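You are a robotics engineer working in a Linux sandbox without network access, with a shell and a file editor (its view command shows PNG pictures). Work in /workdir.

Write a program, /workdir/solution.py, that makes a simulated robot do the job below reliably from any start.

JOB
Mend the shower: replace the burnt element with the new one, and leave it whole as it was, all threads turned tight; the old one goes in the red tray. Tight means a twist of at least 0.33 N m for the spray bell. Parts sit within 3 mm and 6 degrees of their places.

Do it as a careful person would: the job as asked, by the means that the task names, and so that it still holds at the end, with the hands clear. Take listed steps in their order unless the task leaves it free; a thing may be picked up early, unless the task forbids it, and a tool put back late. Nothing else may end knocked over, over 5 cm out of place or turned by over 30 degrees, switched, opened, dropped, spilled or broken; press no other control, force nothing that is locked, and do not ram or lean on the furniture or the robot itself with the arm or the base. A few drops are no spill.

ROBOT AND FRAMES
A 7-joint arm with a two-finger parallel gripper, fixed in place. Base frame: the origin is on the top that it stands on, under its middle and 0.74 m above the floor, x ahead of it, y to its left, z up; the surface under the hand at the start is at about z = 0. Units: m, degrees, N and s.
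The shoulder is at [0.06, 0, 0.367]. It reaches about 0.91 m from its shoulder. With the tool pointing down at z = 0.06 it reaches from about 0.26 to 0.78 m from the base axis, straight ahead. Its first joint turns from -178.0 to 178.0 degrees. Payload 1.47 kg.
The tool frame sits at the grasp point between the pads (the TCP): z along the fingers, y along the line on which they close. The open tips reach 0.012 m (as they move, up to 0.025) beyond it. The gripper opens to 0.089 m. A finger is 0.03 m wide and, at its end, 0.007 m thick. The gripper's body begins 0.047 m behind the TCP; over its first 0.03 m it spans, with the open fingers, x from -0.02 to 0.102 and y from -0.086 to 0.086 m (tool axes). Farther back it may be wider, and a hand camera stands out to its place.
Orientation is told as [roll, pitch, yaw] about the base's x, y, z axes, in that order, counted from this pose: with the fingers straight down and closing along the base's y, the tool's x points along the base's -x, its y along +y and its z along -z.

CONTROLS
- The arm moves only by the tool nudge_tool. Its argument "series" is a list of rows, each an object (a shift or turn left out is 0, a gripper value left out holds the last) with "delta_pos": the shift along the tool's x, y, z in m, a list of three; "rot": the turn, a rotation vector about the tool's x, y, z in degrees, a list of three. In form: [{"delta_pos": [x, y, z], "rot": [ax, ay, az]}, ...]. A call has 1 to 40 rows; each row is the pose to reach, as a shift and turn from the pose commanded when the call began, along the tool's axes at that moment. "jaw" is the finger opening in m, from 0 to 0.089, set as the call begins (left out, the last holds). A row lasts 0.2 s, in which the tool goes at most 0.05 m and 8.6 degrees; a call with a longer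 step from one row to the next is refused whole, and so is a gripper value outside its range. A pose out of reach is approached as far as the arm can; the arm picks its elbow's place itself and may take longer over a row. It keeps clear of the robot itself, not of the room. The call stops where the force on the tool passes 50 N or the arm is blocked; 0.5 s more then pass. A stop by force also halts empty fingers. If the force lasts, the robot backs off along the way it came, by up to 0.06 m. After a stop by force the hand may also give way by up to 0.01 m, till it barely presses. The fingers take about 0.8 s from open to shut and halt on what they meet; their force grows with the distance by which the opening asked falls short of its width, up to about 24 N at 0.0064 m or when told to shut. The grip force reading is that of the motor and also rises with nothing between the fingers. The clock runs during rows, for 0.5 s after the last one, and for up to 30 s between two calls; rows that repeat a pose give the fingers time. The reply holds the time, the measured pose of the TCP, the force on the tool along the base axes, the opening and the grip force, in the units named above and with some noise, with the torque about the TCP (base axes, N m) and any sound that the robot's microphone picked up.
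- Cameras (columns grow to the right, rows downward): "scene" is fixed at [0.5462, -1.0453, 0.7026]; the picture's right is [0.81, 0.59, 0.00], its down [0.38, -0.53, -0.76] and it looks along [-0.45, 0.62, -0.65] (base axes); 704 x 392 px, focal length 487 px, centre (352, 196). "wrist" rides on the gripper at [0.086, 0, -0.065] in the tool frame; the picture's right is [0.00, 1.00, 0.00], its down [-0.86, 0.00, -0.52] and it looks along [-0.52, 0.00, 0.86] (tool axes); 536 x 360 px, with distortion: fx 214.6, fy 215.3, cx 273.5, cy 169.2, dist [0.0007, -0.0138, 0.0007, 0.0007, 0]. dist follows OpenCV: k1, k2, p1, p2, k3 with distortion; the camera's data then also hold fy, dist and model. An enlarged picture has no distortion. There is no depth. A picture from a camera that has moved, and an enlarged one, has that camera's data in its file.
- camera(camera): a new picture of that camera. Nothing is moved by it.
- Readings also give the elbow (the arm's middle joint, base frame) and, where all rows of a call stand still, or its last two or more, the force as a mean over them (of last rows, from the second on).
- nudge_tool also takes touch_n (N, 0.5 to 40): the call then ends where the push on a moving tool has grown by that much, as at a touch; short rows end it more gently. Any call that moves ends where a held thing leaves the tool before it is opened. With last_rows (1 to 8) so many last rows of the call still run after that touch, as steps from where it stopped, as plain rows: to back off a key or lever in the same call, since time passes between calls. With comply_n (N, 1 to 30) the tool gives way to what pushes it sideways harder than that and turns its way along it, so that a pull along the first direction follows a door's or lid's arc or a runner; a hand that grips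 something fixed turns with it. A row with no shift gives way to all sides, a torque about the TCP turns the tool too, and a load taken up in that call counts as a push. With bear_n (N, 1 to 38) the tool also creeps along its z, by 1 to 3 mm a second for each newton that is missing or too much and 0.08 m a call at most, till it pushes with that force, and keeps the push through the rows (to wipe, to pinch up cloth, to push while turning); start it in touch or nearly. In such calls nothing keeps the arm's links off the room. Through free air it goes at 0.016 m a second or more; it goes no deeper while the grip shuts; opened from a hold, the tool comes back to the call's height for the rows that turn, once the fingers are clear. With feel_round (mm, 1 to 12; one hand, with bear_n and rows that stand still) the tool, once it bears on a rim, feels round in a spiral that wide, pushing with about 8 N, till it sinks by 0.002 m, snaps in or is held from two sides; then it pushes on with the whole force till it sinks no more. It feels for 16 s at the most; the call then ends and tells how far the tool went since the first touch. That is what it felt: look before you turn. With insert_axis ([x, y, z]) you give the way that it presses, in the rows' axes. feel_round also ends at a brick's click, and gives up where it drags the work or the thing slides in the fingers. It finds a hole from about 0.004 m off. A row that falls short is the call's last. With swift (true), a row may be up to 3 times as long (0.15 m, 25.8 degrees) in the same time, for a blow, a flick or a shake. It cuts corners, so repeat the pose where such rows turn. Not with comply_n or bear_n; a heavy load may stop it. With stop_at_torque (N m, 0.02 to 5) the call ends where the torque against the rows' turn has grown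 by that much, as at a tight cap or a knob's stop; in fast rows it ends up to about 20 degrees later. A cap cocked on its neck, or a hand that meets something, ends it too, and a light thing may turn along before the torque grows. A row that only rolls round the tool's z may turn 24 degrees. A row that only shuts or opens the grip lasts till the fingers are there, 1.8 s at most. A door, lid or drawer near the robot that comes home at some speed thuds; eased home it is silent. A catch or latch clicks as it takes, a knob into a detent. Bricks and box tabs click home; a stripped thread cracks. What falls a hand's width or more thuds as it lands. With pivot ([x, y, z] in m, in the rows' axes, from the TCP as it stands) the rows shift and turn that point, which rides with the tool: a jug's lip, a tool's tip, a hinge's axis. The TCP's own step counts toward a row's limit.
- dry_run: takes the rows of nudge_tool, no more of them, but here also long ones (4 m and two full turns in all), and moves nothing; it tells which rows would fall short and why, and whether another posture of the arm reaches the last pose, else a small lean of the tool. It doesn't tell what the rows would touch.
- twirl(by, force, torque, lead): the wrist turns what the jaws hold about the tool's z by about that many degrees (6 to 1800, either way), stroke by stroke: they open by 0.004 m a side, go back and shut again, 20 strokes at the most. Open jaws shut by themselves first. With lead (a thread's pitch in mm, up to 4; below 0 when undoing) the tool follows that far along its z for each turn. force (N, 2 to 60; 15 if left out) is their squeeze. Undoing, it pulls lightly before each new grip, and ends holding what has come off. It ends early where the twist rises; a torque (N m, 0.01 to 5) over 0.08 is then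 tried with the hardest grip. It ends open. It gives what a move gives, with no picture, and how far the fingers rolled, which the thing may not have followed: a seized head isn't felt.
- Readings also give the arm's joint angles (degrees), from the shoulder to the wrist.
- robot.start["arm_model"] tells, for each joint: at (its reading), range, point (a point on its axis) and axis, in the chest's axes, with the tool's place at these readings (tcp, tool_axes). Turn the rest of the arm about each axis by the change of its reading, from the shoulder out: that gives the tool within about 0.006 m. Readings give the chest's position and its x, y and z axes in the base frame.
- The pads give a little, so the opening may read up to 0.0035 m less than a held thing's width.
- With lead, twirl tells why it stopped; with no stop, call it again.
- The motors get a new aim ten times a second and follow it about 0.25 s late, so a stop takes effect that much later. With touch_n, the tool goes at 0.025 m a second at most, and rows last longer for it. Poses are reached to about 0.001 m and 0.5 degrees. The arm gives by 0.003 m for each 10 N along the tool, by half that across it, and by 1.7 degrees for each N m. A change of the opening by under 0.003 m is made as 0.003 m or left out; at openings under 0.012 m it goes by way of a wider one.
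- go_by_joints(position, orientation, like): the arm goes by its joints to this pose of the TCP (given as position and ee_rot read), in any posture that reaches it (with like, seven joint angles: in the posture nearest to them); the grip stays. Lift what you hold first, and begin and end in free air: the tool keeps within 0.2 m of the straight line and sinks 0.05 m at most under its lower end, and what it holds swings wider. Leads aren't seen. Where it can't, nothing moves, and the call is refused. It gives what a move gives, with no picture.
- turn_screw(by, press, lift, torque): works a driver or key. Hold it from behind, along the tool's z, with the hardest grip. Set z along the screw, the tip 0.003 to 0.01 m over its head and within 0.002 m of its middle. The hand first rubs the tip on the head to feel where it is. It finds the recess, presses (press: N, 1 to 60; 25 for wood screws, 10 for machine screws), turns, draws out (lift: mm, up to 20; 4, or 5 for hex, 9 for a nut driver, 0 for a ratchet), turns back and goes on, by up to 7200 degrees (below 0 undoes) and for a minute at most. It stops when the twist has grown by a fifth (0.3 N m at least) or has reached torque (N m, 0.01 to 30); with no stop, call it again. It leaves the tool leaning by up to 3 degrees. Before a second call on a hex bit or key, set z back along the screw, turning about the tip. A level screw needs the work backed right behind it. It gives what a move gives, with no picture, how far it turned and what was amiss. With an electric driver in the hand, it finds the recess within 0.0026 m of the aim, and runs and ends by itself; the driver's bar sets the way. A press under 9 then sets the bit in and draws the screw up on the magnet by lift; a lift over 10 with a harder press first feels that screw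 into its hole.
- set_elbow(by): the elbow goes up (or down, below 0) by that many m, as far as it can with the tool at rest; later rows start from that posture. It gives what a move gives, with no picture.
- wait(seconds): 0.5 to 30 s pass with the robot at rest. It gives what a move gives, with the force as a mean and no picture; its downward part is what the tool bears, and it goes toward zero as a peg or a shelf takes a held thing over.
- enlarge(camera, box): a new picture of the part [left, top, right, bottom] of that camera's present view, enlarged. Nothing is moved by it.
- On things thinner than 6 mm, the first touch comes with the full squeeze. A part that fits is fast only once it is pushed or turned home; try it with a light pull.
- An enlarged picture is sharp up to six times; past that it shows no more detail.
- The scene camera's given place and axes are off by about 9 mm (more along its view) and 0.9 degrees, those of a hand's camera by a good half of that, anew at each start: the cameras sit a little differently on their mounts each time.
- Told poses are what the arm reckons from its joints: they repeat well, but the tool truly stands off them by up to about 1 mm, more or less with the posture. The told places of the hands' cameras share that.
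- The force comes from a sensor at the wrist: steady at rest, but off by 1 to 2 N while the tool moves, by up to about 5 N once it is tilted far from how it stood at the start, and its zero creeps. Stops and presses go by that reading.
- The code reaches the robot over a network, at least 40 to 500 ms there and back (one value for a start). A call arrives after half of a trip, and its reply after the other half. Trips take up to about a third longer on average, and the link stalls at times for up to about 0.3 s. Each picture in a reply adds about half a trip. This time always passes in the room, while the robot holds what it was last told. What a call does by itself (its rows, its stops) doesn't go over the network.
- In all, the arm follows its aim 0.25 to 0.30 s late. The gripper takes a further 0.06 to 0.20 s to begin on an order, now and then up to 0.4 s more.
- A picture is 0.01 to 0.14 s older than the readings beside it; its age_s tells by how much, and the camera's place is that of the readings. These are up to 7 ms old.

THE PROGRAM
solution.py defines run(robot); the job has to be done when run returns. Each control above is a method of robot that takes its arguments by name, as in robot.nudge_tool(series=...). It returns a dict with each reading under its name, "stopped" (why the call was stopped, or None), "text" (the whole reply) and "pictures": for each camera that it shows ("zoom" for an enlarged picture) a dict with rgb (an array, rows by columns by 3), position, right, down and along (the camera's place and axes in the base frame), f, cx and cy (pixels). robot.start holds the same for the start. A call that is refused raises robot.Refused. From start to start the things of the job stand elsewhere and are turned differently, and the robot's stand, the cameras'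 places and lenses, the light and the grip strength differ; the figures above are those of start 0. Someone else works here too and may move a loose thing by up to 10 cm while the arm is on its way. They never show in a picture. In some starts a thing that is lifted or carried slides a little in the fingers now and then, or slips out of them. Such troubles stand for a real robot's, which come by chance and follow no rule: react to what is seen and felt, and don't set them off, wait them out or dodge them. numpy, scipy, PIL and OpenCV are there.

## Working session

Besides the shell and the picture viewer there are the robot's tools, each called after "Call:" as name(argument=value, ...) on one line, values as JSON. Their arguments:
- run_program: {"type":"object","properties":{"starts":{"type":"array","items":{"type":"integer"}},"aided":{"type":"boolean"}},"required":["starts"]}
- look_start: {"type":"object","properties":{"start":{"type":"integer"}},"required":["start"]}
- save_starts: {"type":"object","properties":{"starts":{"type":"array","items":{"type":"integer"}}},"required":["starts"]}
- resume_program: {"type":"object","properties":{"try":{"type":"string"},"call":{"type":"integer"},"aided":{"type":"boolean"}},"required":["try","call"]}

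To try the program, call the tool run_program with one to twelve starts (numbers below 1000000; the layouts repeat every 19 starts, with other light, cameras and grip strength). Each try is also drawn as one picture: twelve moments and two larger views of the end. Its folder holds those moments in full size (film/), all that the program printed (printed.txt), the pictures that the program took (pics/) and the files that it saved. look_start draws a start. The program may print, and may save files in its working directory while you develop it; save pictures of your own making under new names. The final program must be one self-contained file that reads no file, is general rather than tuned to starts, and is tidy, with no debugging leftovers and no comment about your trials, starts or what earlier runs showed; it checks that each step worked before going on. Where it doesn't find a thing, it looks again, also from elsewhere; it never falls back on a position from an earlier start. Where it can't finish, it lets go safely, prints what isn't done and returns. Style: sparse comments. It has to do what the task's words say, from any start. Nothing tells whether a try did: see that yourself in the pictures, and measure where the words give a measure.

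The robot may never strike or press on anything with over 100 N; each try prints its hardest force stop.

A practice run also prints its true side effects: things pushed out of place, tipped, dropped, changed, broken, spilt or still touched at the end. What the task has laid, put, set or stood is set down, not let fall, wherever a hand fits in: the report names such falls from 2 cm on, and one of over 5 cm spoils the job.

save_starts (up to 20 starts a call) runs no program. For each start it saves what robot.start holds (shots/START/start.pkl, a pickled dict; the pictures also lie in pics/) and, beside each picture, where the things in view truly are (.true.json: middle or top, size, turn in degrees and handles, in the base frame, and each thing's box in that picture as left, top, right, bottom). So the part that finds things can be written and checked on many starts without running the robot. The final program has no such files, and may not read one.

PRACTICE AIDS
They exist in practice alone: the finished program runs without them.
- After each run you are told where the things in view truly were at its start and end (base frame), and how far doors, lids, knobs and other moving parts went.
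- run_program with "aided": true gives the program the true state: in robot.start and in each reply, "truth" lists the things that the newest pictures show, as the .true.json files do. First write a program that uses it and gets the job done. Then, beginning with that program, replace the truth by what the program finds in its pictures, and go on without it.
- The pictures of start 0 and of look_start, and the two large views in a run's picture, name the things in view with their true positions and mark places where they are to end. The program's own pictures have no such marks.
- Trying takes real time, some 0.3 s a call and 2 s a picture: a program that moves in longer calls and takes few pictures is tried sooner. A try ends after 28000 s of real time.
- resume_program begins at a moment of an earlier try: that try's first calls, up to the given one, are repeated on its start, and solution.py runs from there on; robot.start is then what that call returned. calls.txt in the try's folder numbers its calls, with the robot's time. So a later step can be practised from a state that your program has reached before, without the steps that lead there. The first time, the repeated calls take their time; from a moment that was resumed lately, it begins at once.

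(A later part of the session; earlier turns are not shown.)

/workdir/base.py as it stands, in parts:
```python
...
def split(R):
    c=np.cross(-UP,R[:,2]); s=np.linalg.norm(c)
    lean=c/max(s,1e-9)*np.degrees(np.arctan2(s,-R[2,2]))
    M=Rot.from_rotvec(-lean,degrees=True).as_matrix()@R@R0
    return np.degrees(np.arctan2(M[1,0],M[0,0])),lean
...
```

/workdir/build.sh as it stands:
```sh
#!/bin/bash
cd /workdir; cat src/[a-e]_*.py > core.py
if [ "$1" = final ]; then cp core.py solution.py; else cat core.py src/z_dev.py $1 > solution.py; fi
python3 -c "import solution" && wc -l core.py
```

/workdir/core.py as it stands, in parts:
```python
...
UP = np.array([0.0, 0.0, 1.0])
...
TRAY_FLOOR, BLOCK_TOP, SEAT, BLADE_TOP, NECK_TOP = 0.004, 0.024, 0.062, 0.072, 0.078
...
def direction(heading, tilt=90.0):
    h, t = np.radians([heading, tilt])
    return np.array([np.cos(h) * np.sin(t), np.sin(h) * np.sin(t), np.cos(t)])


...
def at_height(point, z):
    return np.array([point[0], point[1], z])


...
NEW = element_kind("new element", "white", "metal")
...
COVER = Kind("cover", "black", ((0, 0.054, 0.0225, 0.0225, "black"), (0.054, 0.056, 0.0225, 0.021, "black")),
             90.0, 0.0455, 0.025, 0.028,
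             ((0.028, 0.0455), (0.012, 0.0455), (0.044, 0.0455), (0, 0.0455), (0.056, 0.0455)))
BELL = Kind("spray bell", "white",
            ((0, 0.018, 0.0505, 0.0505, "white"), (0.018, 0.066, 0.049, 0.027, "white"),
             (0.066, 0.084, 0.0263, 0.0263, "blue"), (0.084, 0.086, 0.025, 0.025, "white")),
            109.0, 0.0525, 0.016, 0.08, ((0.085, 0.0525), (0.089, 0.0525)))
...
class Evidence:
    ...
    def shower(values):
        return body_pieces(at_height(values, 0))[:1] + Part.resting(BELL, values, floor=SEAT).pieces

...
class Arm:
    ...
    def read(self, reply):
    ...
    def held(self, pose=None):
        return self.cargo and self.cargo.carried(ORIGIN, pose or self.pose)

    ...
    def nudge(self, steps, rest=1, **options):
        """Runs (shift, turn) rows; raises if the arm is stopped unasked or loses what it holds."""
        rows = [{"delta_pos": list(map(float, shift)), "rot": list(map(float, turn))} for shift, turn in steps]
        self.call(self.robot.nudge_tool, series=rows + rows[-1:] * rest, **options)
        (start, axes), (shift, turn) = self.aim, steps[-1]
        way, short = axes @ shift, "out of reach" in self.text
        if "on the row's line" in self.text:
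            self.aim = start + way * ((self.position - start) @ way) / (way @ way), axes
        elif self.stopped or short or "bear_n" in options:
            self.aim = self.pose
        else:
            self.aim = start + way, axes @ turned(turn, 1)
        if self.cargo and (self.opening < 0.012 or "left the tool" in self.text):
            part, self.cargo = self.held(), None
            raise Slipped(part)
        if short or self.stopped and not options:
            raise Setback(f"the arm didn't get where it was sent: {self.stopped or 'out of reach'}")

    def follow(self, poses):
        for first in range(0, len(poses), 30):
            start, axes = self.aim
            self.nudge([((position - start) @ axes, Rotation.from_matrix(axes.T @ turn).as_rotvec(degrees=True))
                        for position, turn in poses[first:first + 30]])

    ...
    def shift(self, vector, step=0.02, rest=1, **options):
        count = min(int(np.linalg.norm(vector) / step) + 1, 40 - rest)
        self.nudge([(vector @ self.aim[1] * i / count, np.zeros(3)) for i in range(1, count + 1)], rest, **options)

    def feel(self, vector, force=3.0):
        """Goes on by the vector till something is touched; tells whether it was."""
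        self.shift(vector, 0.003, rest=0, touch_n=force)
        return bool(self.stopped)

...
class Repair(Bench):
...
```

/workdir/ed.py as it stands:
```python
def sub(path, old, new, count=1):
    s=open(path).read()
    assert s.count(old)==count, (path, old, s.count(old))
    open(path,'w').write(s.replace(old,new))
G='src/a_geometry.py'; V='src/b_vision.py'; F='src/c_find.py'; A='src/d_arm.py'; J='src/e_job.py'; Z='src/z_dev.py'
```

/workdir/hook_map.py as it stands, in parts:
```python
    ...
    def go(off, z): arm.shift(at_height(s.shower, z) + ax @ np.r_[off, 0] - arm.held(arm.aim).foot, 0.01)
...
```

```bash
cd /workdir && cat src/e_job.py | sed -n 330,800p
```

```text
    def holds_fast(self):
        """Whether the part in the fingers resists a light pull."""
        arm = self.arm
        before = min(arm.force[2], 0)
        arm.shift(0.004 * UP, rest=2)
        fast = arm.force[2] < before - 4
        if fast:
            arm.shift(-0.004 * UP)
        return fast

    def free_hand(self):
        """After a setback: puts down what is held, and backs away."""
        arm = self.arm
        arm.raise_elbow()
        if arm.cargo and not self.holds_fast():
            try:
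                arm.shift(0.03 * UP, 0.012)
                self.park()
            except Slipped:
                raise
            except Setback:
                if arm.cargo:
                    arm.feel(-arm.position[2] * UP)
        if arm.cargo:
            self.let_go()
        else:
            arm.move((arm.aim[0] - 0.04 * arm.aim[1][:, 2], arm.aim[1]))

    def setback_in(self, action):
        """Runs an action; returns what went wrong, or None."""
        try:
            action()
        except Setback as setback:
            if isinstance(setback, Slipped):
                self.parts[setback.part.kind] = setback.part
            return setback
        return None

    def attempt(self, step):
        """Runs a step till it works, coming at things from other sides; returns the last setback if it doesn't."""
        for side in (0, 0, 70, -70, 0, 120, -120, 0, 70, -70):
            self.side = side
            if (setback := self.setback_in(step)) is None:
                break
            if self.setback_in(self.free_hand) and self.arm.cargo:
                self.setback_in(self.let_go)
        return setback


# ---------------------------------------------------------------- the job

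class Repair(Bench):
    def __init__(self, robot):
        super().__init__(robot)
        self.scene = robot.start["pictures"]["scene"]
        self.tops = {}
        self.block_heading, self.contact = None, None

    def seated(self, kind, raised=0.0):
        return Part.resting(kind, self.shower, floor=SEAT + raised)

    def over_shower(self, z, spin=0.0):
        return at_height(self.shower, z), tool_axes(outward(self.shower) + spin)

    def clear_height(self):
        """The height at which the foot of a part is carried over the shower."""
        tops = [part.top[2] for part in self.parts.values() if self.on_shower(part)]
        return max([NECK_TOP, *tops]) + SLIDE + 0.015

    def shower_guesses(self):
        yield from spot_showers(Evidence(scene_view(self.scene), STAND))[:3]
        arm = self.arm
        first = outward(arm.position)
        for swing in (0, 35, 70, 105, 70, 35, 0, -35, -70, -105):
            heading = np.clip(first + swing, -160, 160)
            arm.move((at_height(SHOULDER + 0.55 * direction(heading), 0.38), tool_axes(heading)))
            view = arm.look()
            yield from spot_showers(Evidence(view.judge(view.table_colour(view.within_reach())), STAND))[:2]

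    def face_view(self, z, spin):
        """A close-up of the bell's holes, from another side if the light glares on them."""
        face = self.seated(BELL).top
        for aside in (0, 30, -30):
            self.arm.move(self.over_shower(z, spin + aside))
            view = self.arm.look(face, 0.08)
            with contextlib.suppress(Unseen):
                spray_holes(view, face)
                return view
        raise Setback("the spray holes aren't seen")

    def sight_shower(self, guess):
        """Places the shower and sets the wrist camera true on its holes; returns wide views of the bench."""
        arm, self.shower = self.arm, guess
        above = self.over_shower(0.33, np.clip(arm.spin, -120, 120))
        arm.move(above)
        arm.unwind()
        arm.move(above)
        view = arm.look()
        arm.table = view.table_colour(view.within_reach())
        places = spot_showers(Evidence(view.judge(arm.table), STAND), [guess])
        self.shower = next((place for place in places if apart(place, guess) < 0.1), guess)
        wide, close = [], []
        for z in (0.33, 0.185):
            for spin in np.array([120, 0, -120]) * (1 if arm.spin > 0 else -1):
                close.append(self.face_view(z, spin))
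                if len(wide) < 3:
                    wide.append(arm.look())
            arm.fix, face = calibrate(close, self.seated(BELL).top, arm.fix)
            self.shower = at_height(face, 0)
        return [view.corrected(arm.fix) for view in wide]

    def survey(self):
        arm = self.arm
        arm.jaw(OPEN)
        for guess in self.shower_guesses():
            if in_reach(at_height(guess, 0.33), DOWN):
                try:
                    views = self.sight_shower(guess)
                except Setback:
                    arm.rise_to(0.33)
                else:
                    return self.map_bench(views)
        raise Setback("the shower isn't found")

    def map_bench(self, views):
        self.fixed, self.parts = body_pieces(self.shower), {kind: self.seated(kind) for kind in (BURNT, COVER, BELL)}
        self.block_heading = fit_block(self.shower, [self.evidence(view) for view in views])
        self.fixed += block_pieces(self.shower, self.block_heading)
        self.fixed += fit_leaflet(self.shower, [self.evidence(view) for view in views])
        tray, match = max((spot_tray(self.evidence(view)) for view in views), key=lambda found: found[1])
        self.tray = tray if match > 0.5 else None
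        found = [f for view in views for f in spot_parts(NEW, self.evidence(view), self.shower)[:1] if f[1] > 0.5]
        if found:
            self.parts[NEW] = max(found, key=lambda f: f[1])[0]
        for view in views:
            self.note_bare_table(view)
        if not self.tray:
            self.find_tray()
        if not found:
            self.find(NEW)

    def touch_top(self, kind, most=0.014):
        """How far above its place the fingertips feel a part's top; infinite if they feel none."""
        arm = self.arm
        level = self.seated(kind).top[2] + tip_reach(0)
        self.travel(self.over_shower(level + most + 0.003, np.clip(arm.spin, -STROKE / 2, STROKE / 2)))
        arm.jaw(0)
        return arm.position[2] - level if arm.feel(-(most + 0.007) * UP) else np.inf

    def feel_top(self, kind, most=0.014):
        raised = self.touch_top(kind, most)
        self.arm.shift(0.015 * UP)
        return raised

    def grip_seated(self, kind, raised, spin, opening=0.0):
        part = self.parts[kind] = self.seated(kind, raised)
        grasp = top_grasp(part, outward(self.shower) + spin, opening)
        self.travel(grasp.backed(kind.grip_depth + 0.015))
        self.close_on(part, grasp)

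    def regrip_bell(self, spin):
        arm = self.arm
        bell = self.parts[BELL] = self.seated(BELL, arm.held().foot[2] - SEAT)
        arm.jaw(0.068)
        arm.roll(arm.spin - spin, 23)
        arm.move(top_grasp(bell, outward(self.shower) + spin).pose)
        arm.grip(bell, BELL.width)
        del self.parts[BELL]

    def unscrew(self):
        for stroke in range(9):
            if not self.holds_fast():
                return
            if stroke:
                self.regrip_bell(-STROKE / 2)
            self.arm.roll(-STROKE, 14, LEAD)
        raise Setback("the spray bell doesn't come loose")

    def fish(self, kind):
        """Gropes for an element that has fallen into the neck, whichever way up; tells whether it is caught."""
        arm = self.arm
        for spin in (0, 60, -60):
            self.travel(self.over_shower(0.15, spin))
            arm.jaw(0.085)
            arm.feel((NECK_TOP + 0.0235 - arm.position[2]) * UP)
            arm.jaw(0)
            if 0.018 < arm.opening < 0.056:
                arm.hold(Part(kind, self.shower + NECK_TOP * UP, arm.axes[:, 0]))
                del self.parts[kind]
                return True
            arm.jaw(0.085)
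        return False

    def catch(self, kind):
        """Grips a part on the shower, in its place or where a setback has left it; tells whether it is there."""
        untouched = kind not in self.tops and kind is not NEW
        if kind in (NEW, BURNT) and not untouched:
            return self.fish(kind)
        raised = self.feel_top(kind, 0.006 if untouched else 0.055)
        if raised == np.inf:
            return False
        self.tops.setdefault(kind, raised)
        self.grip_seated(kind, raised, -STROKE / 2 * (kind is BELL), 0 if untouched else OPEN)
        return True

    def take_off(self, kind):
        """Lifts the part off the shower if it is there; tells whether it was."""
        if not (self.on_shower(self.parts[kind]) and self.catch(kind)):
            return False
        if kind is BELL:
            self.unscrew()
        self.arm.shift(0.012 * UP, 0.003)
        self.arm.shift((self.clear_height() - self.arm.held().foot[2]) * UP, 0.012)
        return True

    def set_aside(self, kind):
        if self.take_off(kind):
            self.park()
        else:
            self.find(kind)

    def fetch(self, kind, grasps):
        """Takes a part upright from the table; one that a setback has left on the shower is put there first."""
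        if self.take_off(kind):
            self.park()
        self.take(self.upright(kind, grasps), grasps)

    def tray_pose(self):
        for lean, turn in itertools.product(range(0, 46, 5), (0, 45, -45, 90, -90, 135, -135, 180)):
            pose = self.pose_at(self.tray.centre, turn, lean)
            if pose and clearance(pose, 0.045, self.known(self.tray)) > 0.01:
                return pose
        raise Setback("the red tray is out of reach")

    def into_tray(self):
        for _ in range(3):
            pose, believed = self.tray_pose(), self.tray.centre
            self.travel((pose[0] + 0.045 * UP, pose[1]))
            tray, match = spot_tray(self.evidence(self.arm.look()), [believed])
            if match < 0.3:
                break
            if apart(tray.centre, believed) < 0.015:
                return self.set_down(pose)
            self.tray = tray
        raise Setback("the red tray is no longer where it was seen")

    def burnt_out(self):
        self.find_tray()
        if not self.take_off(BURNT):
            part = self.find(BURNT)
            if self.floor_at(part.centre) == TRAY_FLOOR:
                return
            self.take(part, loose_grasps)
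        if self.floor_at(self.into_tray().centre) != TRAY_FLOOR:
            raise Setback("the burnt element doesn't lie in the tray")

    def carry_over(self, heading):
        """Brings the held part over the shower and sees how it sits in the fingers."""
        arm, axes = self.arm, tool_axes(heading)
        self.travel((at_height(self.shower, self.clear_height()) - arm.held((np.zeros(3), axes)).foot, axes))
        self.closeup = Evidence(arm.look(arm.held().centre, 0.1))
        arm.hold(fit_slide(arm.held(), self.closeup))

    def lower(self, highest):
        """Feels the held part down onto the shower till its foot is under the highest level, and lets go."""
        arm = self.arm
        for z in (NECK_TOP + 0.006, SEAT - 0.006, SEAT - 0.026):
            if arm.feel((at_height(self.shower, z) - arm.held().foot) * [0.5, 0.5, 1], 4):
                break
        if highest < arm.held().foot[2] < SEAT + 0.03:
            arm.shift(np.zeros(3), rest=2, bear_n=8, feel_round=4)
        if arm.held().foot[2] > highest:
            raise Setback(f"the {arm.cargo.kind.name} doesn't go down into its place")
        self.let_go(0.03)

    def tab_grasps(self, part):
        heading = tab_heading(part, self.closeup)
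        return [top_grasp(part, heading + turn) for turn in (0, 180)]

    def read_contact(self):
        """The contact's heading; where it runs along a side of the block, that gives it more finely."""
        for spin in (0, 60, -60):
            self.travel(self.over_shower(0.125, spin))
            with contextlib.suppress(Unseen):
                heading = blade_heading(self.shower, Evidence(self.arm.look(self.shower + SEAT * UP, 0.05)))
                askew = wrap(heading - self.block_heading, 90)
                return heading - askew if abs(askew) < 10 else heading
        raise Setback("the contact in the seat isn't seen")

    def press_home(self):
        """Presses on the element's top, ever harder, till it clicks."""
        arm = self.arm
        if self.touch_top(NEW) > 0.004:
            raise Setback("the new element doesn't stand in its seat")
        for _ in range(25):
            if arm.clicked or arm.force[2] > 40:
                break
            arm.shift(np.r_[arm.force[:2] * 0.0002, -0.002], rest=2)
        arm.shift(arm.position - arm.aim[0] + 0.008 * UP, 0.006)
        if self.feel_top(NEW, 0.004) > self.tops[BURNT] + (0.002 if arm.clicked else 0.0006):
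            raise Setback("the new element doesn't click home")

    def element_in(self):
        if self.contact is None:
            self.contact = self.read_contact()
        self.fetch(NEW, self.tab_grasps)
        ahead = outward(self.shower)
        self.carry_over(ahead + wrap(self.contact - ahead, 180))
        with contextlib.suppress(Unseen):
            self.arm.roll(wrap(tab_heading(self.arm.held(), self.closeup) - self.contact, 180), 8)
        self.arm.clicked = False
        self.lower(SEAT + 0.0055)
        self.press_home()

    def cover_on(self):
        self.fetch(COVER, standing_grasps)
        ahead = outward(self.shower)
        self.carry_over(ahead + np.clip(wrap(self.arm.heading - ahead), -150, 150))
        self.lower(SEAT + 0.005)
        if self.feel_top(COVER) > self.tops[COVER] + 0.0015:
            raise Setback("the cover doesn't sit in its place")

    def screw_on(self):
        for _ in range(8):
            self.arm.shift(-0.0015 * UP)
            self.arm.roll(STROKE, 8, LEAD, stop_at_torque=0.12)
            if self.arm.stopped:
                return
            self.regrip_bell(STROKE / 2)
        raise Setback("the spray bell's thread doesn't take")

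    def tighten(self):
        """Turns the bell on in small steps, reading the twist after each."""
        arm = self.arm
        for _ in range(3):
            self.regrip_bell(60)
            zero, twist = arm.twist, 0.0
            for _ in range(30):
                arm.roll(2)
                twist = max(twist, arm.twist - zero)
                if twist > TWIST_WANTED:
                    break
            if twist > TWIST_ENOUGH:
                return
        raise Setback("the spray bell doesn't get tight")

    def bell_on(self):
        self.fetch(BELL, standing_grasps)
        self.carry_over(outward(self.shower) + STROKE / 2)
        self.lower(NECK_TOP - 0.002)
        raised = self.feel_top(BELL, 0.02)
        if raised > 0.013:
            raise Setback("the spray bell doesn't sit on its thread")
        self.grip_seated(BELL, raised, STROKE / 2)
        self.screw_on()
        self.tighten()
        self.let_go(0.03)
        if self.feel_top(BELL, 0.006) > self.tops[BELL] + 0.0015:
            raise Setback("the spray bell has gone on askew")


def run(robot):
    job = Repair(robot)
    steps = {"find the shower and the parts": job.survey,
             "unscrew the spray bell": lambda: job.set_aside(BELL),
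             "take off the cover": lambda: job.set_aside(COVER),
             "put the burnt element in the red tray": job.burnt_out,
             "press the new element in": job.element_in,
             "put the cover back": job.cover_on,
             "screw the spray bell on tight": job.bell_on}
    for number, step in enumerate(steps.values()):
        if setback := job.attempt(step):
            print(f"Stopped: {setback}. Not done: {', '.join(list(steps)[number:])}.")
            break
    else:
        print("The shower is mended.")
    job.setback_in(lambda: job.arm.rise_to(0.3))
```

```bash
cd /workdir && cat src/z_dev.py && grep -h "~ aim" runs/026*/log.txt | awk '{print $(NF-1), $NF}' | python3 -c "
import sys,numpy as np
a=np.array([l.split() for l in sys.stdin],float); print(len(a)); print(np.percentile(a,[50,90,95,99,100],axis=0)); print(np.sort(a[:,0])[-20:])"
```

```text
# ================================================================ DEV
import pickle as _pickle, traceback as _tb, time as _time
np.set_printoptions(precision=4, suppress=True, linewidth=200)
_LOG = []; _PICS = []; _ST = {'n': 0, 't': 0}
def _log(*a): _LOG.append(' '.join(str(x) for x in a))
def _say(*a): _log('##', *a); print(f"[{_ST['t']:.0f}s c{_ST['n']}]", *a)
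class _Robot:
    def __init__(s, r): s.r = r; s.start = r.start; s.Refused = r.Refused; s.truth = {}
    def __getattr__(s, name):
        def call(**k):
            _ST['n'] += 1
            r = getattr(s.r, name)(**k)
            for t in r.get('truth', []) or []: s.truth[t['name']] = t
            if 'position' in r and name not in ('enlarge', 'camera'):
                _ST['t'] = r['time']
                skip = ('joints allow', 'stopped', 'elbow', 'chest', 'time', 'position', 'ee_rot', 'wrist_force', 'torque', 'opening', 'gripper_force', 'joint angles', 'mean force')
                ex = [x for x in r['text'].split('\n') if not x.startswith(skip)]
                o = {a: b for a, b in k.items() if a != 'series'}
                _log(_ST['n'], r['time'], name[:3], len(k.get('series', [])), o or '', r['position'], r['ee_rot'], 'F', r.get('mean force', r['wrist_force']), 'T', r['torque'][2], 'o', r['opening'], 'q', [int(x) for x in r['joint angles']], (r['stopped'] or '').replace('stopped in row','S').replace('the force on the tool changed by as much as was asked','touch').replace('; the commanded pose is now the measured one','')[:90], *ex)
            else: _log(_ST['n'], name, k)
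            return r
        return call
def _short(x):
    if isinstance(x, Part): return f"<{x.kind.name} {np.round(x.centre*1000,1)} t{x.tilt:.0f} h{heading_of(x.axis):.0f}>"
    if isinstance(x, Kind): return x.name
    if isinstance(x, Tray): return f"<tray {np.round(x.centre*1000)}>"
    if isinstance(x, Grasp): return f"<grasp w{x.width} o{x.opening:.3f} c{x.cost:.2f} spin{spin_of(*x.pose):.0f} lean{np.linalg.norm(lean_and_heading(x.pose[1])[0]):.0f}>"
    if isinstance(x, (float, np.floating)): return f"{x:.4f}"
    if isinstance(x, np.ndarray) and x.size <= 6: return str(x)
    if isinstance(x, (tuple, list)) and len(x) < 5: return '(' + ','.join(_short(y) for y in x) + ')'
    if isinstance(x, (int, bool, str, type(None), np.bool_)): return str(x)
    return '.'
def _trace(owner, name, loud=False):
    f = owner[name] if isinstance(owner, dict) else getattr(owner, name, None)
    if f is None: return
    def g(*a, **k):
        if not isinstance(owner, dict): _log('>>', name, *[_short(x) for x in a[1:]])
        try: r = f(*a, **k)
        except Setback as e:
            if not getattr(e, 'told', 0): e.told = 1; _say('SETBACK in', name, e, _short(e.part) if hasattr(e, 'part') else '')
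            raise
        if r is not None: _log('<<', name, _short(r))
        return r
    if isinstance(owner, dict): owner[name] = g
    else: setattr(owner, name, g)
for _n in ('fit_part', 'blade_heading', 'tab_heading', 'calibrate', 'spot_tray', 'spot_showers', 'fit_slide'):
    if _n in globals(): _trace(globals(), _n)
for _c in (Bench, Repair):
    for _n, _f in list(vars(_c).items()):
        if callable(_f) and _n not in ('__init__', 'known', 'evidence', 'note_bare_table', 'spots', 'choose', 'pose_at', 'floor_at', 'on_shower', 'clear_height', 'note_moved_parts', 'travel', 'attempt', 'setback_in', 'seated', 'over_shower', 'lookouts', 'shower_guesses', 'standing_grasps', 'leave_top', 'note'): _trace(_c, _n)
_look = Arm.look
def _look2(s, *a, **k):
    v = _look(s, *a, **k)
    _PICS.append(dict(n=_ST['n'], told=v.told, focal=v.focal, middle=v.middle, fix=s.fix.copy(), table=s.table, pose=s.pose, opening=s.opening, cargo=s.cargo and (s.cargo.kind.name, s.cargo.centre, s.cargo.axis), truth=dict(s.robot.truth), args=a))
    return v
Arm.look = _look2
_nudge = Arm.nudge
def _nudge2(s, *a, **k):
    _nudge(s, *a, **k)
    if np.linalg.norm(s.force) < 3: _log('~ aim %.1f %.1f' % (np.linalg.norm(s.position - s.aim[0]) * 1000, angle_between(s.axes, s.aim[1])))
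Arm.nudge = _nudge2
_run = run
def run(robot):
    try: _run(_Robot(robot))
    except Exception as e:
        _say('ENDED', repr(e))
        if not isinstance(e, Setback): print(_tb.format_exc()[-700:])
    open('log.txt', 'w').write('\n'.join(_LOG)); _pickle.dump(_PICS, open('pics.pkl', 'wb'))
2741
[[ 0.7  0.2]
 [ 3.5  0.5]
 [ 4.5  0.9]
 [13.4  1.2]
 [14.7  1.8]]
[13.5 13.6 13.6 13.6 13.6 13.7 13.7 13.7 13.7 13.7 13.7 13.7 13.7 13.8
 13.8 13.9 13.9 14.  14.3 14.7]
```

```bash
cd /workdir && for r in runs/026*; do echo $r; grep -n "~ aim" $r/log.txt | awk '{ if ($(NF-1)>1.8) c++; n++ } END {print n, c}'; done; python3 - <<'E'
import re
for r in ['79','86','92','95']:
    L=open(f'/workdir/runs/026_start{r}/log.txt').read().split('\n')
    prev=0; last=''
    k=0
    for i,l in enumerate(L):
        if l.startswith('~ aim'):
            e=float(l.split()[2])
            if e>prev+1.2:
                k+=1
                if k<8: print(r,i,prev,'->',e, L[i-1][:230])
            prev=e
    print(r,k)
E
```

```text
runs/026_start79
826 23
runs/026_start86
683 274
runs/026_start92
599 75
runs/026_start95
633 101
79 1755 0.3 -> 1.6 749 1104.8 nud 4 {'touch_n': 4} [0.2876, -0.3462, 0.1658] [0.4, 0.2, -96.6] F [0.9, 0.0, 0.8] T 0.04 o 0.0529 q [-26, 6, -29, 140, 6, 34, -145] 
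79 1812 0.6 -> 2.4 777 1156.7 nud 4  [0.287, -0.3451, 0.2013] [0.1, -0.1, -95.8] F [-0.1, -1.0, -1.2] T 0.01 o 0.052 q [-27, 0, -29, 139, 0, 40, -141] 
79 2021 0.6 -> 2.3 859 1289.9 nud 4 {'touch_n': 4} [0.2891, -0.3471, 0.1677] [-0.3, 0.1, -96.8] F [-2.7, -0.4, 0.5] T 0.01 o 0.052 q [-45, 6, -10, 139, 1, 34, -141] S 4: touch; the commanded pose now lies on the row's line, as far along as the tool 
79 2028 0.7 -> 2.7 863 1295.0 nud 3  [0.2925, -0.3474, 0.1799] [0.2, 0.2, -96.7] F [-0.4, -0.5, -1.0] T 0.0 o 0.052 q [-45, 4, -10, 138, 1, 36, -141] 
79 2087 0.8 -> 2.1 889 1351.9 nud 1 {'jaw': 0.068} [0.2892, -0.3472, 0.1595] [-0.1, 0.0, -16.3] F [-0.35, -0.63, -0.32] T 0.0 o 0.0677 q [-15, 9, -40, 139, 10, 33, 131] 
79 2098 0.3 -> 1.7 895 1373.2 nud 1 {'jaw': 0.068} [0.2889, -0.3473, 0.1567] [-0.3, -0.1, -16.0] F [-0.93, -0.68, -0.25] T 0.01 o 0.0683 q [-13, 10, -42, 140, 12, 32, 130] 
79 6
86 461 0.2 -> 1.7 155 321.6 nud 3 {'touch_n': 4} [0.5712, 0.275, 0.1176] [0.4, 0.4, -131.0] F [2.7, -0.1, 0.9] T -0.02 o 0.0245 q [30, 36, -2, 101, 1, 40, -21] 
86 956 0.2 -> 9.0 402 685.9 nud 4  [0.5636, 0.276, 0.1351] [-0.1, 0.0, -128.1] F [-0.3, -0.2, -0.4] T -0.01 o 0.042 q [24, 34, 4, 102, -3, 43, -21] 
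86 1060 3.1 -> 4.5 445 754.6 nud 3  [0.5674, 0.2765, 0.1367] [-0.4, -0.1, -150.0] F [-0.4, -0.5, -0.7] T -0.02 o 0.0451 q [25, 34, 3, 101, -2, 43, 0] 
86 1120 3.4 -> 4.7 475 801.9 nud 3  [0.5678, 0.2765, 0.1366] [-0.4, -0.1, -150.1] F [-0.6, -0.4, -0.8] T -0.02 o 0.0451 q [25, 34, 3, 101, -2, 43, 0] 
86 1132 2.9 -> 4.3 481 811.7 nud 3  [0.5691, 0.2754, 0.1365] [-0.4, -0.1, -150.1] F [-0.7, -0.2, -1.0] T -0.02 o 0.0451 q [24, 34, 3, 101, -2, 43, 0] 
86 1226 2.3 -> 4.3 516 872.0 nud 3  [0.5708, 0.2767, 0.1748] [0.2, 0.5, -11.9] F [-0.6, -0.2, -1.4] T -0.02 o 0.0521 q [13, 32, 17, 99, -11, 49, -132] 
86 1238 1.7 -> 4.1 522 881.4 nud 3  [0.569, 0.2769, 0.1745] [0.2, 0.5, -11.9] F [-0.7, -0.3, -1.1] T -0.02 o 0.0521 q [12, 32, 17, 100, -11, 49, -132] 
86 15
92 9 0.3 -> 1.6 4 11.7 nud 17  [0.4829, -0.2428, 0.3287] [-0.3, 0.0, -89.9] F [-0.2, -0.1, 0.0] T 0.01 o 0.0887 q [-24, 3, -5, 112, 0, 64, -120] 
92 225 1.4 -> 3.2 80 181.5 nud 20  [0.7845, -0.1534, 0.1231] [-0.2, 14.7, 167.8] F [-0.1, -0.3, 0.0] T 0.02 o 0.0639 q [-20, 59, 13, 65, -16, 41, 7] 
92 1520 0.2 -> 1.5 613 956.8 nud 4 {'touch_n': 4} [0.5005, -0.2404, 0.1665] [0.1, 0.0, -68.8] F [-0.2, -0.8, 0.0] T -0.05 o 0.0524 q [-40, 19, 12, 120, -6, 40, -135] S 4: touch; the commanded pose now lies on the row's line, as far along as the tool
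92 1526 0.5 -> 2.3 616 961.1 nud 4 {'touch_n': 4} [0.5004, -0.2404, 0.1673] [0.1, 0.1, -68.8] F [-2.4, -1.5, 0.8] T -0.02 o 0.052 q [-40, 19, 12, 120, -6, 40, -135] S 4: touch; the commanded pose now lies on the row's line, as far along as the tool 
92 1532 0.5 -> 3.2 619 965.2 nud 4 {'touch_n': 4} [0.5007, -0.2406, 0.1686] [-0.2, 0.0, -69.0] F [-2.6, -0.9, 0.8] T 0.05 o 0.052 q [-40, 19, 12, 120, -6, 40, -134] S 4: touch; the commanded pose now lies on the row's line, as far along as the tool 
92 5
95 1306 0.5 -> 2.1 544 839.7 nud 4 {'touch_n': 4} [0.2178, -0.4874, 0.1672] [0.2, -0.1, -111.9] F [1.0, -0.3, 0.6] T 0.0 o 0.0525 q [-73, 20, 1, 118, 0, 40, -139] 
95 1312 0.7 -> 2.1 547 844.1 nud 4 {'touch_n': 4} [0.219, -0.4877, 0.1679] [0.0, -0.3, -111.9] F [1.6, 1.2, 0.4] T 0.02 o 0.052 q [-73, 20, 1, 118, -1, 40, -139] S 4: touch; the commanded pose now lies on the row's line, as far along as the tool got
95 1335 0.4 -> 2.1 559 860.8 nud 4 {'touch_n': 4} [0.2191, -0.4882, 0.1709] [-0.3, 0.0, -112.0] F [-1.7, 2.2, -0.8] T -0.02 o 0.052 q [-72, 20, 1, 117, 0, 41, -139] S 4: touch; the commanded pose now lies on the row's line, as far along as the tool 
95 1362 0.7 -> 3.6 571 892.0 nud 3  [0.2218, -0.4857, 0.1716] [-0.8, -1.4, -112.8] F [-2.17, -1.99, 0.17] T 0.0 o 0.052 q [-71, 20, 0, 118, -2, 40, -136] 
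95 4
```

```bash
cd /workdir && cat hook_map.py | head -60; grep -h "feel_round" runs/02[2-5]*/log.txt | cut -c1-520
```

```text
_lower = Repair.lower
def _map(s, highest):
    arm = s.arm; kind = arm.cargo.kind
    top = {NEW: BLADE_TOP, COVER: 0.079, BELL: NECK_TOP + 0.004}[kind]
    ax = arm.aim[1]
    def go(off, z): arm.shift(at_height(s.shower, z) + ax @ np.r_[off, 0] - arm.held(arm.aim).foot, 0.01)
    if kind is NEW:
        ticks = np.arange(-2, 2.1, 0.5); offs = [(x, y) for x in ticks for y in ticks]; bottom = 0.067
    else:
        ticks = np.arange(-4, 4.1, 1.0); offs = [(x, 0) for x in ticks] + [(0, y) for y in ticks]; bottom = 0.0635 if kind is COVER else 0.0735
    out = []
    go((0, 0), top + 0.005)
    for o in offs:
        o = np.array(o) / 1000
        if kind is COVER: o = o * 0.75
        go(o, top + 0.003)
        t = arm.feel((bottom - arm.held(arm.aim).foot[2]) * UP, 4)
        out.append('%2.0f%s' % (arm.held().foot[2] * 1000, '*' if t else ' '))
        arm.shift((top + 0.003 - arm.held(arm.aim).foot[2]) * UP, 0.006)
    go((0, 0), top + 0.005)
    print(kind.name); print('\n'.join(' '.join(out[i:i + 9]) for i in range(0, len(out), 9)))
    _lower(s, highest)
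Repair.lower = _map
152 294.0 nud 3 {'bear_n': 8, 'feel_round': 4} [0.2182, -0.3468, 0.1115] [-0.6, 1.4, 136.8] F [-0.89, 1.44, 6.8] T 0.0 o 0.0243 q [-57, 10, -7, 148, 6, 20, -28] S 3: it sank and bears again, or is held from two sides the tool went since the first touch: [-0.0004, -0.0001, -0.0084]
153 294.4 nud 3 {'bear_n': 8, 'feel_round': 4} [0.2891, -0.3463, 0.1125] [1.0, 1.3, 141.2] F [-1.96, 0.68, 6.88] T 0.0 o 0.0245 q [-42, 14, -13, 141, 6, 22, -22] S 3: it sank and bears again, or is held from two sides the tool went since the first touch: [-0.0005, 0.0015, 0.0002]
162 329.7 nud 3 {'bear_n': 8, 'feel_round': 4} [0.1838, -0.4525, 0.1115] [-0.5, 0.4, 138.3] F [0.13, 2.22, 5.94] T 0.0 o 0.0244 q [-58, 22, -15, 128, 13, 29, -42] S 3: it sank and bears again, or is held from two sides the tool went since the first touch: [-0.0004, 0.0, -0.0084]
155 375.0 nud 3 {'bear_n': 8, 'feel_round': 4} [0.2206, -0.4186, 0.1127] [-0.2, 0.6, 134.5] F [0.18, 1.13, 7.16] T 0.0 o 0.0245 q [-51, 19, -16, 133, 12, 27, -33]  the tool went since the first touch: [0.0004, -0.0009, -0.0001]
158 341.4 nud 3 {'bear_n': 8, 'feel_round': 4} [0.5704, 0.2743, 0.1117] [0.7, 0.9, -128.5] F [-1.61, 0.06, 7.32] T 0.0 o 0.0245 q [29, 37, -1, 102, 0, 39, -23]  the tool went since the first touch: [-0.0027, -0.0014, -0.0005]
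161 317.8 nud 3 {'bear_n': 8, 'feel_round': 4} [0.2883, -0.3469, 0.1107] [0.2, 0.3, 135.1] F [-0.19, 0.22, 7.29] T 0.0 o 0.0245 q [-44, 15, -11, 140, 7, 24, -16] S 3: it sank and bears again, or is held from two sides the tool went since the first touch: [-0.0009, 0.0009, -0.0011] heard: snap
153 320.1 nud 3 {'bear_n': 8, 'feel_round': 4} [0.5001, -0.2397, 0.1125] [-0.1, 0.5, -178.5] F [-1.3, 0.98, 6.12] T 0.0 o 0.0245 q [-25, 26, -3, 121, 3, 31, -32] S 3: it sank and bears again, or is held from two sides the tool went since the first touch: [-0.0009, 0.0, -0.0083]
151 293.5 nud 3 {'bear_n': 8, 'feel_round': 4} [0.2907, -0.4178, 0.1108] [0.2, -0.3, 135.2] F [-0.54, 0.84, 7.62] T 0.0 o 0.0244 q [-48, 23, -12, 126, 9, 30, -22] S 3: it sank and bears again, or is held from two sides the tool went since the first touch: [0.0004, 0.0001, -0.0017] heard: snap
162 326.1 nud 3 {'bear_n': 8, 'feel_round': 4} [0.2095, -0.4888, 0.1213] [0.3, 0.4, 134.9] F [0.43, 1.28, 7.75] T 0.0 o 0.0239 q [-86, 26, 13, 119, -11, 34, -19]  the tool went since the first touch: [-0.0092, -0.0003, -0.0003]
187 385.8 nud 3 {'bear_n': 8, 'feel_round': 4} [0.2195, -0.4915, 0.1115] [-1.4, -0.6, 134.5] F [-1.04, 0.06, 7.58] T -0.09 o 0.0244 q [-83, 29, 11, 116, -7, 36, -21]  the tool went since the first touch: [0.0003, -0.0036, -0.0009]
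226 454.4 nud 3 {'bear_n': 8, 'feel_round': 4} [0.219, -0.4887, 0.1157] [0.6, 0.5, 123.1] F [-0.53, 0.8, 6.72] T 0.01 o 0.0447 q [-76, 27, 4, 119, -4, 33, -11] S 3: it sank and bears again, or is held from two sides the tool went since the first touch: [0.0033, 0.0038, -0.0133]
```

```bash
cd /workdir && for r in runs/026*; do echo $r; cat $r/printed.txt | head -20; done; cat src/a_geometry.py | sed -n 1,140p
```

```text
runs/026_start79
[204s c105] SETBACK in take the new element is no longer where it was seen 
new element
69* 68  68  67  67  67  67  71* 70*
70* 67  67  66  67  67  67  70* 71*
71* 71* 66  67  67  67  70* 72* 72*
72* 71* 71* 68  71* 66  71* 71* 72*
72* 71* 71* 71* 68  67  71* 71* 72*
72* 72* 70* 70* 67  67  70* 72* 72*
72* 70* 67  67  68  67  67  72* 72*
71* 71* 68  67  67  70* 70* 71* 72*
68* 69  70* 70* 67  67  70* 70* 72*
cover
64  63  63  63  67* 68* 69* 68* 74*
69* 69* 68* 64  64  63  64  67* 68*
spray bell
75* 75  73  73  74  73  74  74  73 
76* 76* 74  74* 74* 75* 76* 81* 80*
[1022s c695] SETBACK in tighten the spray bell doesn't get tight 
spray bell
75* 74  74  74  74  74  74  74  74 
runs/026_start86
new element
68  67  66  66  67  66  67  72* 73*
67  67  67  67  71* 71* 72* 71* 73*
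72* 67  71* 68  67  67  71* 66  73*
67  71* 67  67  66  71* 71* 70* 72*
67  71* 68  67  68  68  71* 73* 72*
73* 67  71* 67  67  71* 71* 71* 71*
71* 71* 70* 70* 67  68  71* 72* 72*
72* 70* 67  67  68  70* 70* 71* 72*
67  69* 67  67  67  66  71* 69* 72*
cover
76* 78* 77* 78* 72* 72* 71* 71* 71*
78* 78* 78* 77* 77* 71* 71* 70* 71*
spray bell
74* 75  75* 75* 76* 77* 78* 78* 77*
80* 78* 79* 80* 80* 80* 81* 82* 82*
[958s c565] SETBACK in lower the spray bell doesn't go down into its place 
spray bell
75* 75* 76* 77* 78* 78* 79* 79* 79*
83* 79* 80* 81* 82* 82* 83* 84* 84*
runs/026_start92
new element
72* 72* 72* 72* 72* 72* 72* 72* 72*
72* 72* 72* 72* 72* 72* 72* 72* 72*
72* 72* 72* 72* 72* 71* 71* 71* 69*
72* 71* 71* 68* 69  68  68  68  68 
71* 71* 71* 70* 67  67  67  68  70*
71* 71* 71* 66  67  67  67  67  70*
71* 71* 70* 69* 70* 67  67  70* 67 
71* 71* 70* 67  67  67  67  67  70*
71* 71* 71* 70* 69* 67  67  69* 70*
cover
75* 75* 69* 68* 65  65  64  64  64 
69* 68* 63  63  63  63  64  63  68*
[783s c501] SETBACK in carry_over the spray bell slipped out of the fingers <spray bell [ 452.2 -382.9  181.9] t0 h102>
[838s c533] SETBACK in take the spray bell slipped out of the fingers <spray bell [ 349.2 -385.    70.7] t109 h-132>
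[839s c534] SETBACK in free_hand the arm didn't get where it was sent: stopped in row 3: the held thing left the tool; the commanded pose is now the measured one 
spray bell
73  73  73  73  73  73  73  73  74 
78* 77* 75  74  74  73* 74* 75* 79*
The shower is mended.
runs/026_start95
[220s c111] SETBACK in set_down the new element slipped out of the fingers <new element [  76.9 -580.3   44.7] t96 h-123>
new element
73* 73* 73* 73* 73* 73* 72* 72* 72*
72* 72* 72* 72* 72* 68  67  71* 67 
72* 67  67  71* 67  67  71* 71* 72*
71* 67  71* 67  68  67  71* 71* 72*
72* 67  67  67  67  67  67  71* 72*
72* 72* 67  67  67  67  67  71* 71*
72* 68  67  68  67  67  67  71* 72*
71* 70* 67  68  67  68  70* 71* 71*
71* 70* 70* 67  67  67  70* 70* 70*
cover
68* 64  63  63  63  64  67* 67* 68*
68* 64  63  63  63  63  63  67* 68*
spray bell
75  73  73  74  74  74  74  73  74 
76* 74  75* 76* 76* 78* 78* 82* 82*
[891s c570] SETBACK in lower the spray bell doesn't go down into its place 
spray bell
75  74  75  75  75  75  75  75  75 
"""Mend the shower: bell and cover off, burnt element into the tray, new element in, close up."""
import contextlib
import functools
import itertools
from dataclasses import dataclass

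import cv2
import numpy as np
from scipy.optimize import least_squares
from scipy.spatial.transform import Rotation

UP = np.array([0.0, 0.0, 1.0])
SHOULDER = np.array([0.06, 0.0, 0.367])
UPPER_ARM, FOREARM, HAND_LENGTH, WRIST_REACH = 0.298, 0.351, 0.247, 0.635
OPEN = 0.089
SLIDE = 0.012       # room left under a carried part, in case it slides in the fingers

TRAY_FLOOR, BLOCK_TOP, SEAT, BLADE_TOP, NECK_TOP = 0.004, 0.024, 0.062, 0.072, 0.078
LEAD = 0.003        # of the bell's thread, a turn
STROKE = 280.0      # degrees that the wrist turns the bell in one grip
TWIST_WANTED, TWIST_ENOUGH = 0.46, 0.38


class Setback(Exception):
    """A step didn't work out; it can be tried again after a new look."""


class Unseen(Setback):
    """A picture doesn't show what is looked for."""


class Slipped(Setback):
    def __init__(self, part):
        super().__init__(f"the {part.kind.name} slipped out of the fingers")
        self.part = part


# ---------------------------------------------------------------- geometry

def wrap(angle, period=360.0):
    return (angle + period / 2) % period - period / 2


def turned(axis, angle):
    return Rotation.from_rotvec(np.multiply(axis, angle), degrees=True).as_matrix()


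def direction(heading, tilt=90.0):
    h, t = np.radians([heading, tilt])
    return np.array([np.cos(h) * np.sin(t), np.sin(h) * np.sin(t), np.cos(t)])


def heading_of(vector):
    return np.degrees(np.arctan2(vector[1], vector[0]))


def outward(point):
    return heading_of(point[:2] - SHOULDER[:2])


def at_height(point, z):
    return np.array([point[0], point[1], z])


def apart(a, b):
    return np.hypot(a[0] - b[0], a[1] - b[1])


def tool_axes(heading, pitch=0.0, roll=0.0):
    """Fingers down with the camera towards heading; pitch swings the fingers that way."""
    return turned(UP, heading) @ turned([1, 0, 0], 180 + roll) @ turned([0, 1, 0], pitch)


def lean_and_heading(axes):
    """Splits the tool's axes into a lean (a rotation vector) and the heading it has when upright."""
    pivot = np.cross(-UP, axes[:, 2])
    size = np.linalg.norm(pivot)
    lean = pivot / max(size, 1e-9) * np.degrees(np.arctan2(size, -axes[2, 2]))
    return lean, heading_of(turned(lean, -1) @ axes[:, 0])


def spin_of(position, axes):
    """How far the wrist is turned from the middle of its range."""
    return wrap(lean_and_heading(axes)[1] - outward(position))


def angle_between(a, b):
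    return np.degrees(np.arccos(np.clip((np.trace(a.T @ b) - 1) / 2, -1, 1)))


class Box:
    SIGNS = np.array(list(itertools.product((-1, 1), repeat=3)))

    def __init__(self, origin, axes, spans, tone=None):
        spans = np.array(spans, float)
        self.centre = origin + axes @ spans.mean(1)
        self.axes, self.half, self.tone = axes, np.abs(spans[:, 1] - spans[:, 0]) / 2, tone

    def outline(self):
        if self.half.max() > 0.1:
            return self.skin(0.03)
        return self.centre + (self.SIGNS * self.half) @ self.axes.T

    def skin(self, spacing):
        ticks = [np.linspace(-1, 1, int(np.ceil(2 * h / spacing)) + 1) for h in self.half]
        grid = np.stack(np.meshgrid(*ticks), -1).reshape(-1, 3)
        return self.centre + (grid[np.abs(grid).max(1) == 1] * self.half) @ self.axes.T

    def distance(self, points):
        excess = np.abs((points - self.centre) @ self.axes) - self.half
        return np.linalg.norm(np.maximum(excess, 0), axis=-1) + np.minimum(excess.max(-1), 0)


class Cone:
    CIRCLE = np.array([direction(h)[:2] for h in range(0, 360, 10)])

    def __init__(self, origin, axis, low, high, low_radius, high_radius, tone=None):
        self.origin, self.axis, self.tone = origin, axis, tone
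        self.ends, self.radii = (low, high), (low_radius, high_radius)

    def outline(self):
        x, y, z = self.axis
        h = np.arctan2(y, x)
        ring = self.CIRCLE @ [[-np.sin(h), np.cos(h), 0],
                              [np.cos(h) * z, np.sin(h) * z, -np.hypot(x, y)]]
        return np.vstack([self.origin + self.axis * end + radius * ring
                          for end, radius in zip(self.ends, self.radii)])

    def distance(self, points):
        offset = points - self.origin
        along = offset @ self.axis
        side = np.sqrt(np.maximum((offset ** 2).sum(-1) - along ** 2, 0))
        side -= np.interp(along, self.ends, self.radii)
        end = np.maximum(self.ends[0] - along, along - self.ends[1])
        return np.hypot(np.maximum(side, 0), np.maximum(end, 0)) + np.minimum(np.maximum(side, end), 0)


@dataclass(frozen=True)
class Kind:
    """A round part. Sections run from the foot up: (low, high, radius, radius, tone)."""
```

```bash
cd /workdir && sed -n 944,962p runs/026_start86/log.txt | cut -c1-330; echo; grep -n -A8 -B3 "feel_round" runs/025_start95/log.txt | cut -c1-300 | head -48
```

```text
~ aim 0.3 0.1
397 660.4 nud 2  [0.5729, 0.276, 0.1265] [0.0, 0.0, -130.8] F [-0.3, -0.2, -0.9] T -0.01 o 0.0245 q [25, 36, 2, 100, -2, 42, -19] 
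~ aim 0.6 0.1
>> lower 0.0675
398 661.9 nud 3 {'touch_n': 4} [0.5726, 0.2756, 0.1332] [0.0, 0.0, -130.8] F [-0.3, -0.4, -1.0] T -0.02 o 0.0245 q [25, 35, 3, 100, -2, 43, -19] 
~ aim 0.6 0.1
399 664.0 nud 10 {'touch_n': 4} [0.573, 0.2763, 0.1213] [0.0, 0.0, -130.8] F [-0.3, 0.2, -0.3] T -0.01 o 0.0245 q [25, 37, 3, 100, -2, 42, -19] S 7: touch; the commanded pose now lies on the row's line, as far along as the tool got
~ aim 1.2 0.1
400 682.3 nud 3 {'bear_n': 8, 'feel_round': 4} [0.5707, 0.2747, 0.1112] [0.9, 0.6, -128.4] F [-1.5, 0.08, 6.79] T 0.04 o 0.0245 q [25, 37, 3, 102, -4, 39, -20]  the tool went since the first touch: [-0.0028, -0.0016, -0.0004]
>> let_go 0.0300
401 684.2 nud 1 {'jaw': 0.042499999999999996} [0.5708, 0.2745, 0.1112] [0.8, 0.6, -128.5] F [-0.29, -0.23, 0.16] T -0.02 o 0.042 q [25, 37, 3, 102, -4, 39, -20] 
~ aim 0.2 0.1
402 685.9 nud 4  [0.5636, 0.276, 0.1351] [-0.1, 0.0, -128.1] F [-0.3, -0.2, -0.4] T -0.01 o 0.042 q [24, 34, 4, 102, -3, 43, -21] 
~ aim 9.0 1.2
>> press_home
>> touch_top new element
403 687.4 nud 3  [0.5657, 0.2772, 0.1451] [-1.0, -0.5, -128.6] F [-0.3, -0.4, -0.4] T -0.02 o 0.042 q [24, 34, 4, 100, -2, 45, -21] 
~ aim 9.7 1.1
404 689.0 nud 1 {'jaw': 0.0} [0.5658, 0.277, 0.145] [-1.0, -0.5, -128.6] F [-0.4, -0.36, -0.34] T -0.02 o 0.0 q [24, 34, 4, 100, -2, 45, -21] 

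367->> lower 0.0675
368-160 315.0 nud 7 {'touch_n': 4} [0.2186, -0.4885, 0.132] [0.1, -0.2, 135.2] F [0.3, 0.5, 0.1] T 0.01 o 0.0244 q [-86, 26, 15, 118, -11, 37, -19] 
369-161 317.0 nud 10 {'touch_n': 4} [0.219, -0.4885, 0.1214] [0.1, -0.2, 135.2] F [0.3, 0.4, 0.6] T 0.0 o 0.0239 q [-86, 27, 14, 118, -11, 35, -18] S 6: touch; the commanded pose now lies on the row's line, as far along as the tool got
370:162 326.1 nud 3 {'bear_n': 8, 'feel_round': 4} [0.2095, -0.4888, 0.1213] [0.3, 0.4, 134.9] F [0.43, 1.28, 7.75] T 0.0 o 0.0239 q [-86, 26, 13, 119, -11, 34, -19]  the tool went since the first touch: [-0.0092, -0.0003, -0.0003]
371-## SETBACK in lower the new element doesn't go down into its place 
372->> free_hand
373->> holds_fast
374-163 327.4 nud 3  [0.2115, -0.4853, 0.1212] [0.0, 0.0, 135.0] F [-0.61, -0.47, 2.57] T -0.01 o 0.0239 q [-86, 26, 13, 119, -10, 34, -20] 
375-<< holds_fast False
376-164 329.0 nud 4  [0.2115, -0.4849, 0.1497] [-0.1, -0.1, 135.0] F [0.1, 0.2, -0.2] T -0.01 o 0.0239 q [-86, 23, 14, 119, -9, 38, -21] 
377->> park
378->> set_down ([ 0.0995 -0.5794  0.0484],.)
--
437->> lower 0.0675
438-185 365.6 nud 8 {'touch_n': 4} [0.2195, -0.4865, 0.1338] [-0.3, -0.3, 135.3] F [0.0, 0.5, 0.3] T 0.0 o 0.0244 q [-85, 25, 13, 118, -9, 37, -20] 
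439-186 367.7 nud 10 {'touch_n': 4} [0.2196, -0.4877, 0.121] [0.0, -0.2, 135.2] F [-0.9, -1.1, 0.4] T 0.01 o 0.0244 q [-84, 27, 12, 118, -10, 35, -20] S 7: touch; the commanded pose now lies on the row's line, as far along as the tool got
440:187 385.8 nud 3 {'bear_n': 8, 'feel_round': 4} [0.2195, -0.4915, 0.1115] [-1.4, -0.6, 134.5] F [-1.04, 0.06, 7.58] T -0.09 o 0.0244 q [-83, 29, 11, 116, -7, 36, -21]  the tool went since the first touch: [0.0003, -0.0036, -0.0009]
441->> let_go 0.0300
442-188 388.2 nud 1 {'jaw': 0.0424} [0.2195, -0.491, 0.1121] [-1.4, -0.6, 134.5] F [-0.22, 0.44, 0.61] T 0.0 o 0.0421 q [-83, 29, 11, 116, -7, 36, -21] 
443-189 389.7 nud 4  [0.2116, -0.4979, 0.1384] [-0.3, -0.6, 134.1] F [0.0, 0.5, 0.3] T 0.01 o 0.0421 q [-83, 26, 10, 115, -7, 39, -21] 
444->> press_home
445->> touch_top new element
446-190 391.1 nud 3  [0.2114, -0.4933, 0.1485] [1.2, 0.2, 134.1] F [-0.1, 0.0, 0.5] T 0.01 o 0.0421 q [-82, 23, 10, 118, -8, 37, -20] 
447-191 392.6 nud 1 {'jaw': 0.0} [0.2114, -0.4934, 0.1485] [1.2, 0.2, 134.1] F [-0.23, 0.27, 0.29] T 0.01 o 0.0 q [-82, 23, 10, 118, -8, 37, -20] 
448-192 394.7 nud 8 {'touch_n': 3.0} [0.2102, -0.4941, 0.1369] [1.1, 0.1, 134.1] F [-0.6, 0.7, 1.3] T 0.01 o 0.0 q [-82, 25, 9, 118, -8, 36, -20] S 7: touch; the commanded pose now lies on the row's line, as far along as the tool got
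--
508->> lower 0.0670
509-224 444.7 nud 18 {'touch_n': 4} [0.2158, -0.492, 0.138] [1.1, 0.4, 123.1] F [-0.1, -0.1, 0.0] T 0.02 o 0.0452 q [-76, 24, 4, 118, -4, 36, -11] 
510-225 446.6 nud 10 {'touch_n': 4} [0.2157, -0.4924, 0.1293] [1.1, 0.4, 123.1] F [-0.4, 0.3, 0.6] T 0.01 o 0.0452 q [-76, 25, 4, 118, -5, 35, -11] S 6: touch; the commanded pose now lies on the row's line, as far along as the tool got
511:226 454.4 nud 3 {'bear_n': 8, 'feel_round': 4} [0.219, -0.4887, 0.1157] [0.6, 0.5, 123.1] F [-0.53, 0.8, 6.72] T 0.01 o 0.0447 q [-76, 27, 4, 119, -4, 33, -11] S 3: it sank and bears again, or is held from two sides the tool went since the first touch: [0.0033, 0.0038, -0.0133]
512->> let_go 0.0300
513-227 455.5 nud 1 {'jaw': 0.06269999999999999} [0.219, -0.4888, 0.1156] [0.6, 0.5, 123.1] F [-0.54, 0.36, 0.33] T 0.01 o 0.0619 q [-76, 27, 4, 119, -4, 33, -11] 
514-228 457.1 nud 4  [0.2198, -0.4886, 0.1458] [0.6, 0.5, 123.1] F [-0.1, 0.3, 0.4] T 0.01 o 0.0619 q [-76, 23, 4, 118, -3, 37, -12] 
515->> feel_top cover
516->> touch_top cover 0.0140
517-229 458.4 nud 3  [0.2195, -0.4888, 0.1599] [0.0, 0.2, 123.1] F [-0.6, 0.2, 0.0] T 0.02 o 0.0619 q [-76, 22, 4, 118, -2, 39, -13] 
518-230 460.1 nud 1 {'jaw': 0.0} [0.2195, -0.4889, 0.1598] [0.0, 0.2, 123.1] F [-0.23, 0.3, 0.24] T 0.01 o 0.0 q [-76, 22, 4, 118, -2, 39, -13] 
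519-231 462.5 nud 8 {'touch_n': 3.0} [0.2191, -0.4889, 0.1433] [0.0, 0.2, 123.1] F [-0.4, 0.5, 0.2] T 0.02 o 0.0 q [-76, 24, 4, 118, -2, 37, -13] S 8: touch; the commanded pose now lies on the row's line, as far along as the tool got
```

```bash
cd /workdir && python3 - <<'E'
from ed import *
sub(J, '''        """Feels the held part down onto the shower till its foot is under the highest level, and lets go."""
''', '''        """Feels the held part down, round about if it sticks, till its foot is under the highest level; lets go."""
''')
sub(J, '''        if highest < arm.held().foot[2] < SEAT + 0.03:
            arm.shift(np.zeros(3), rest=2, bear_n=8, feel_round=4)
''', '''        middle, axes = arm.aim
        for probe in range(10):
            if not highest < arm.held().foot[2] < SEAT + 0.03:
                break
            lifted = middle[2] + 0.004
            aside = middle + (0.001 + 0.00015 * probe) * direction(137.5 * probe)
            arm.follow([(at_height(place, lifted), axes) for place in (arm.aim[0], aside)])
            arm.feel(-0.025 * UP, 5)
''')
sub(A, '''elif self.stopped or short or "bear_n" in options:''', '''elif self.stopped or short:''')
E
cat > hook_off.py <<'E'

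_lower = Repair.lower
def _off(s, highest):
    true = s.shower.copy()
    rng = np.random.default_rng(int(abs(s.shower[0]) * 1e6) + _ST['n'])
    size = {NEW: 0.0014, COVER: 0.0024, BELL: 0.003}[s.arm.cargo.kind]
    s.shower = true + size * direction(rng.uniform(0, 360))
    name, n0 = s.arm.cargo.kind.name, _ST['n']
    s.arm.shift(s.shower - true)
    try: _lower(s, highest)
    finally:
        s.shower = true; print('lower', name, 'calls', _ST['n'] - n0)
Repair.lower = _off
E
./build.sh hook_off.py
```

```text
1541 core.py
```

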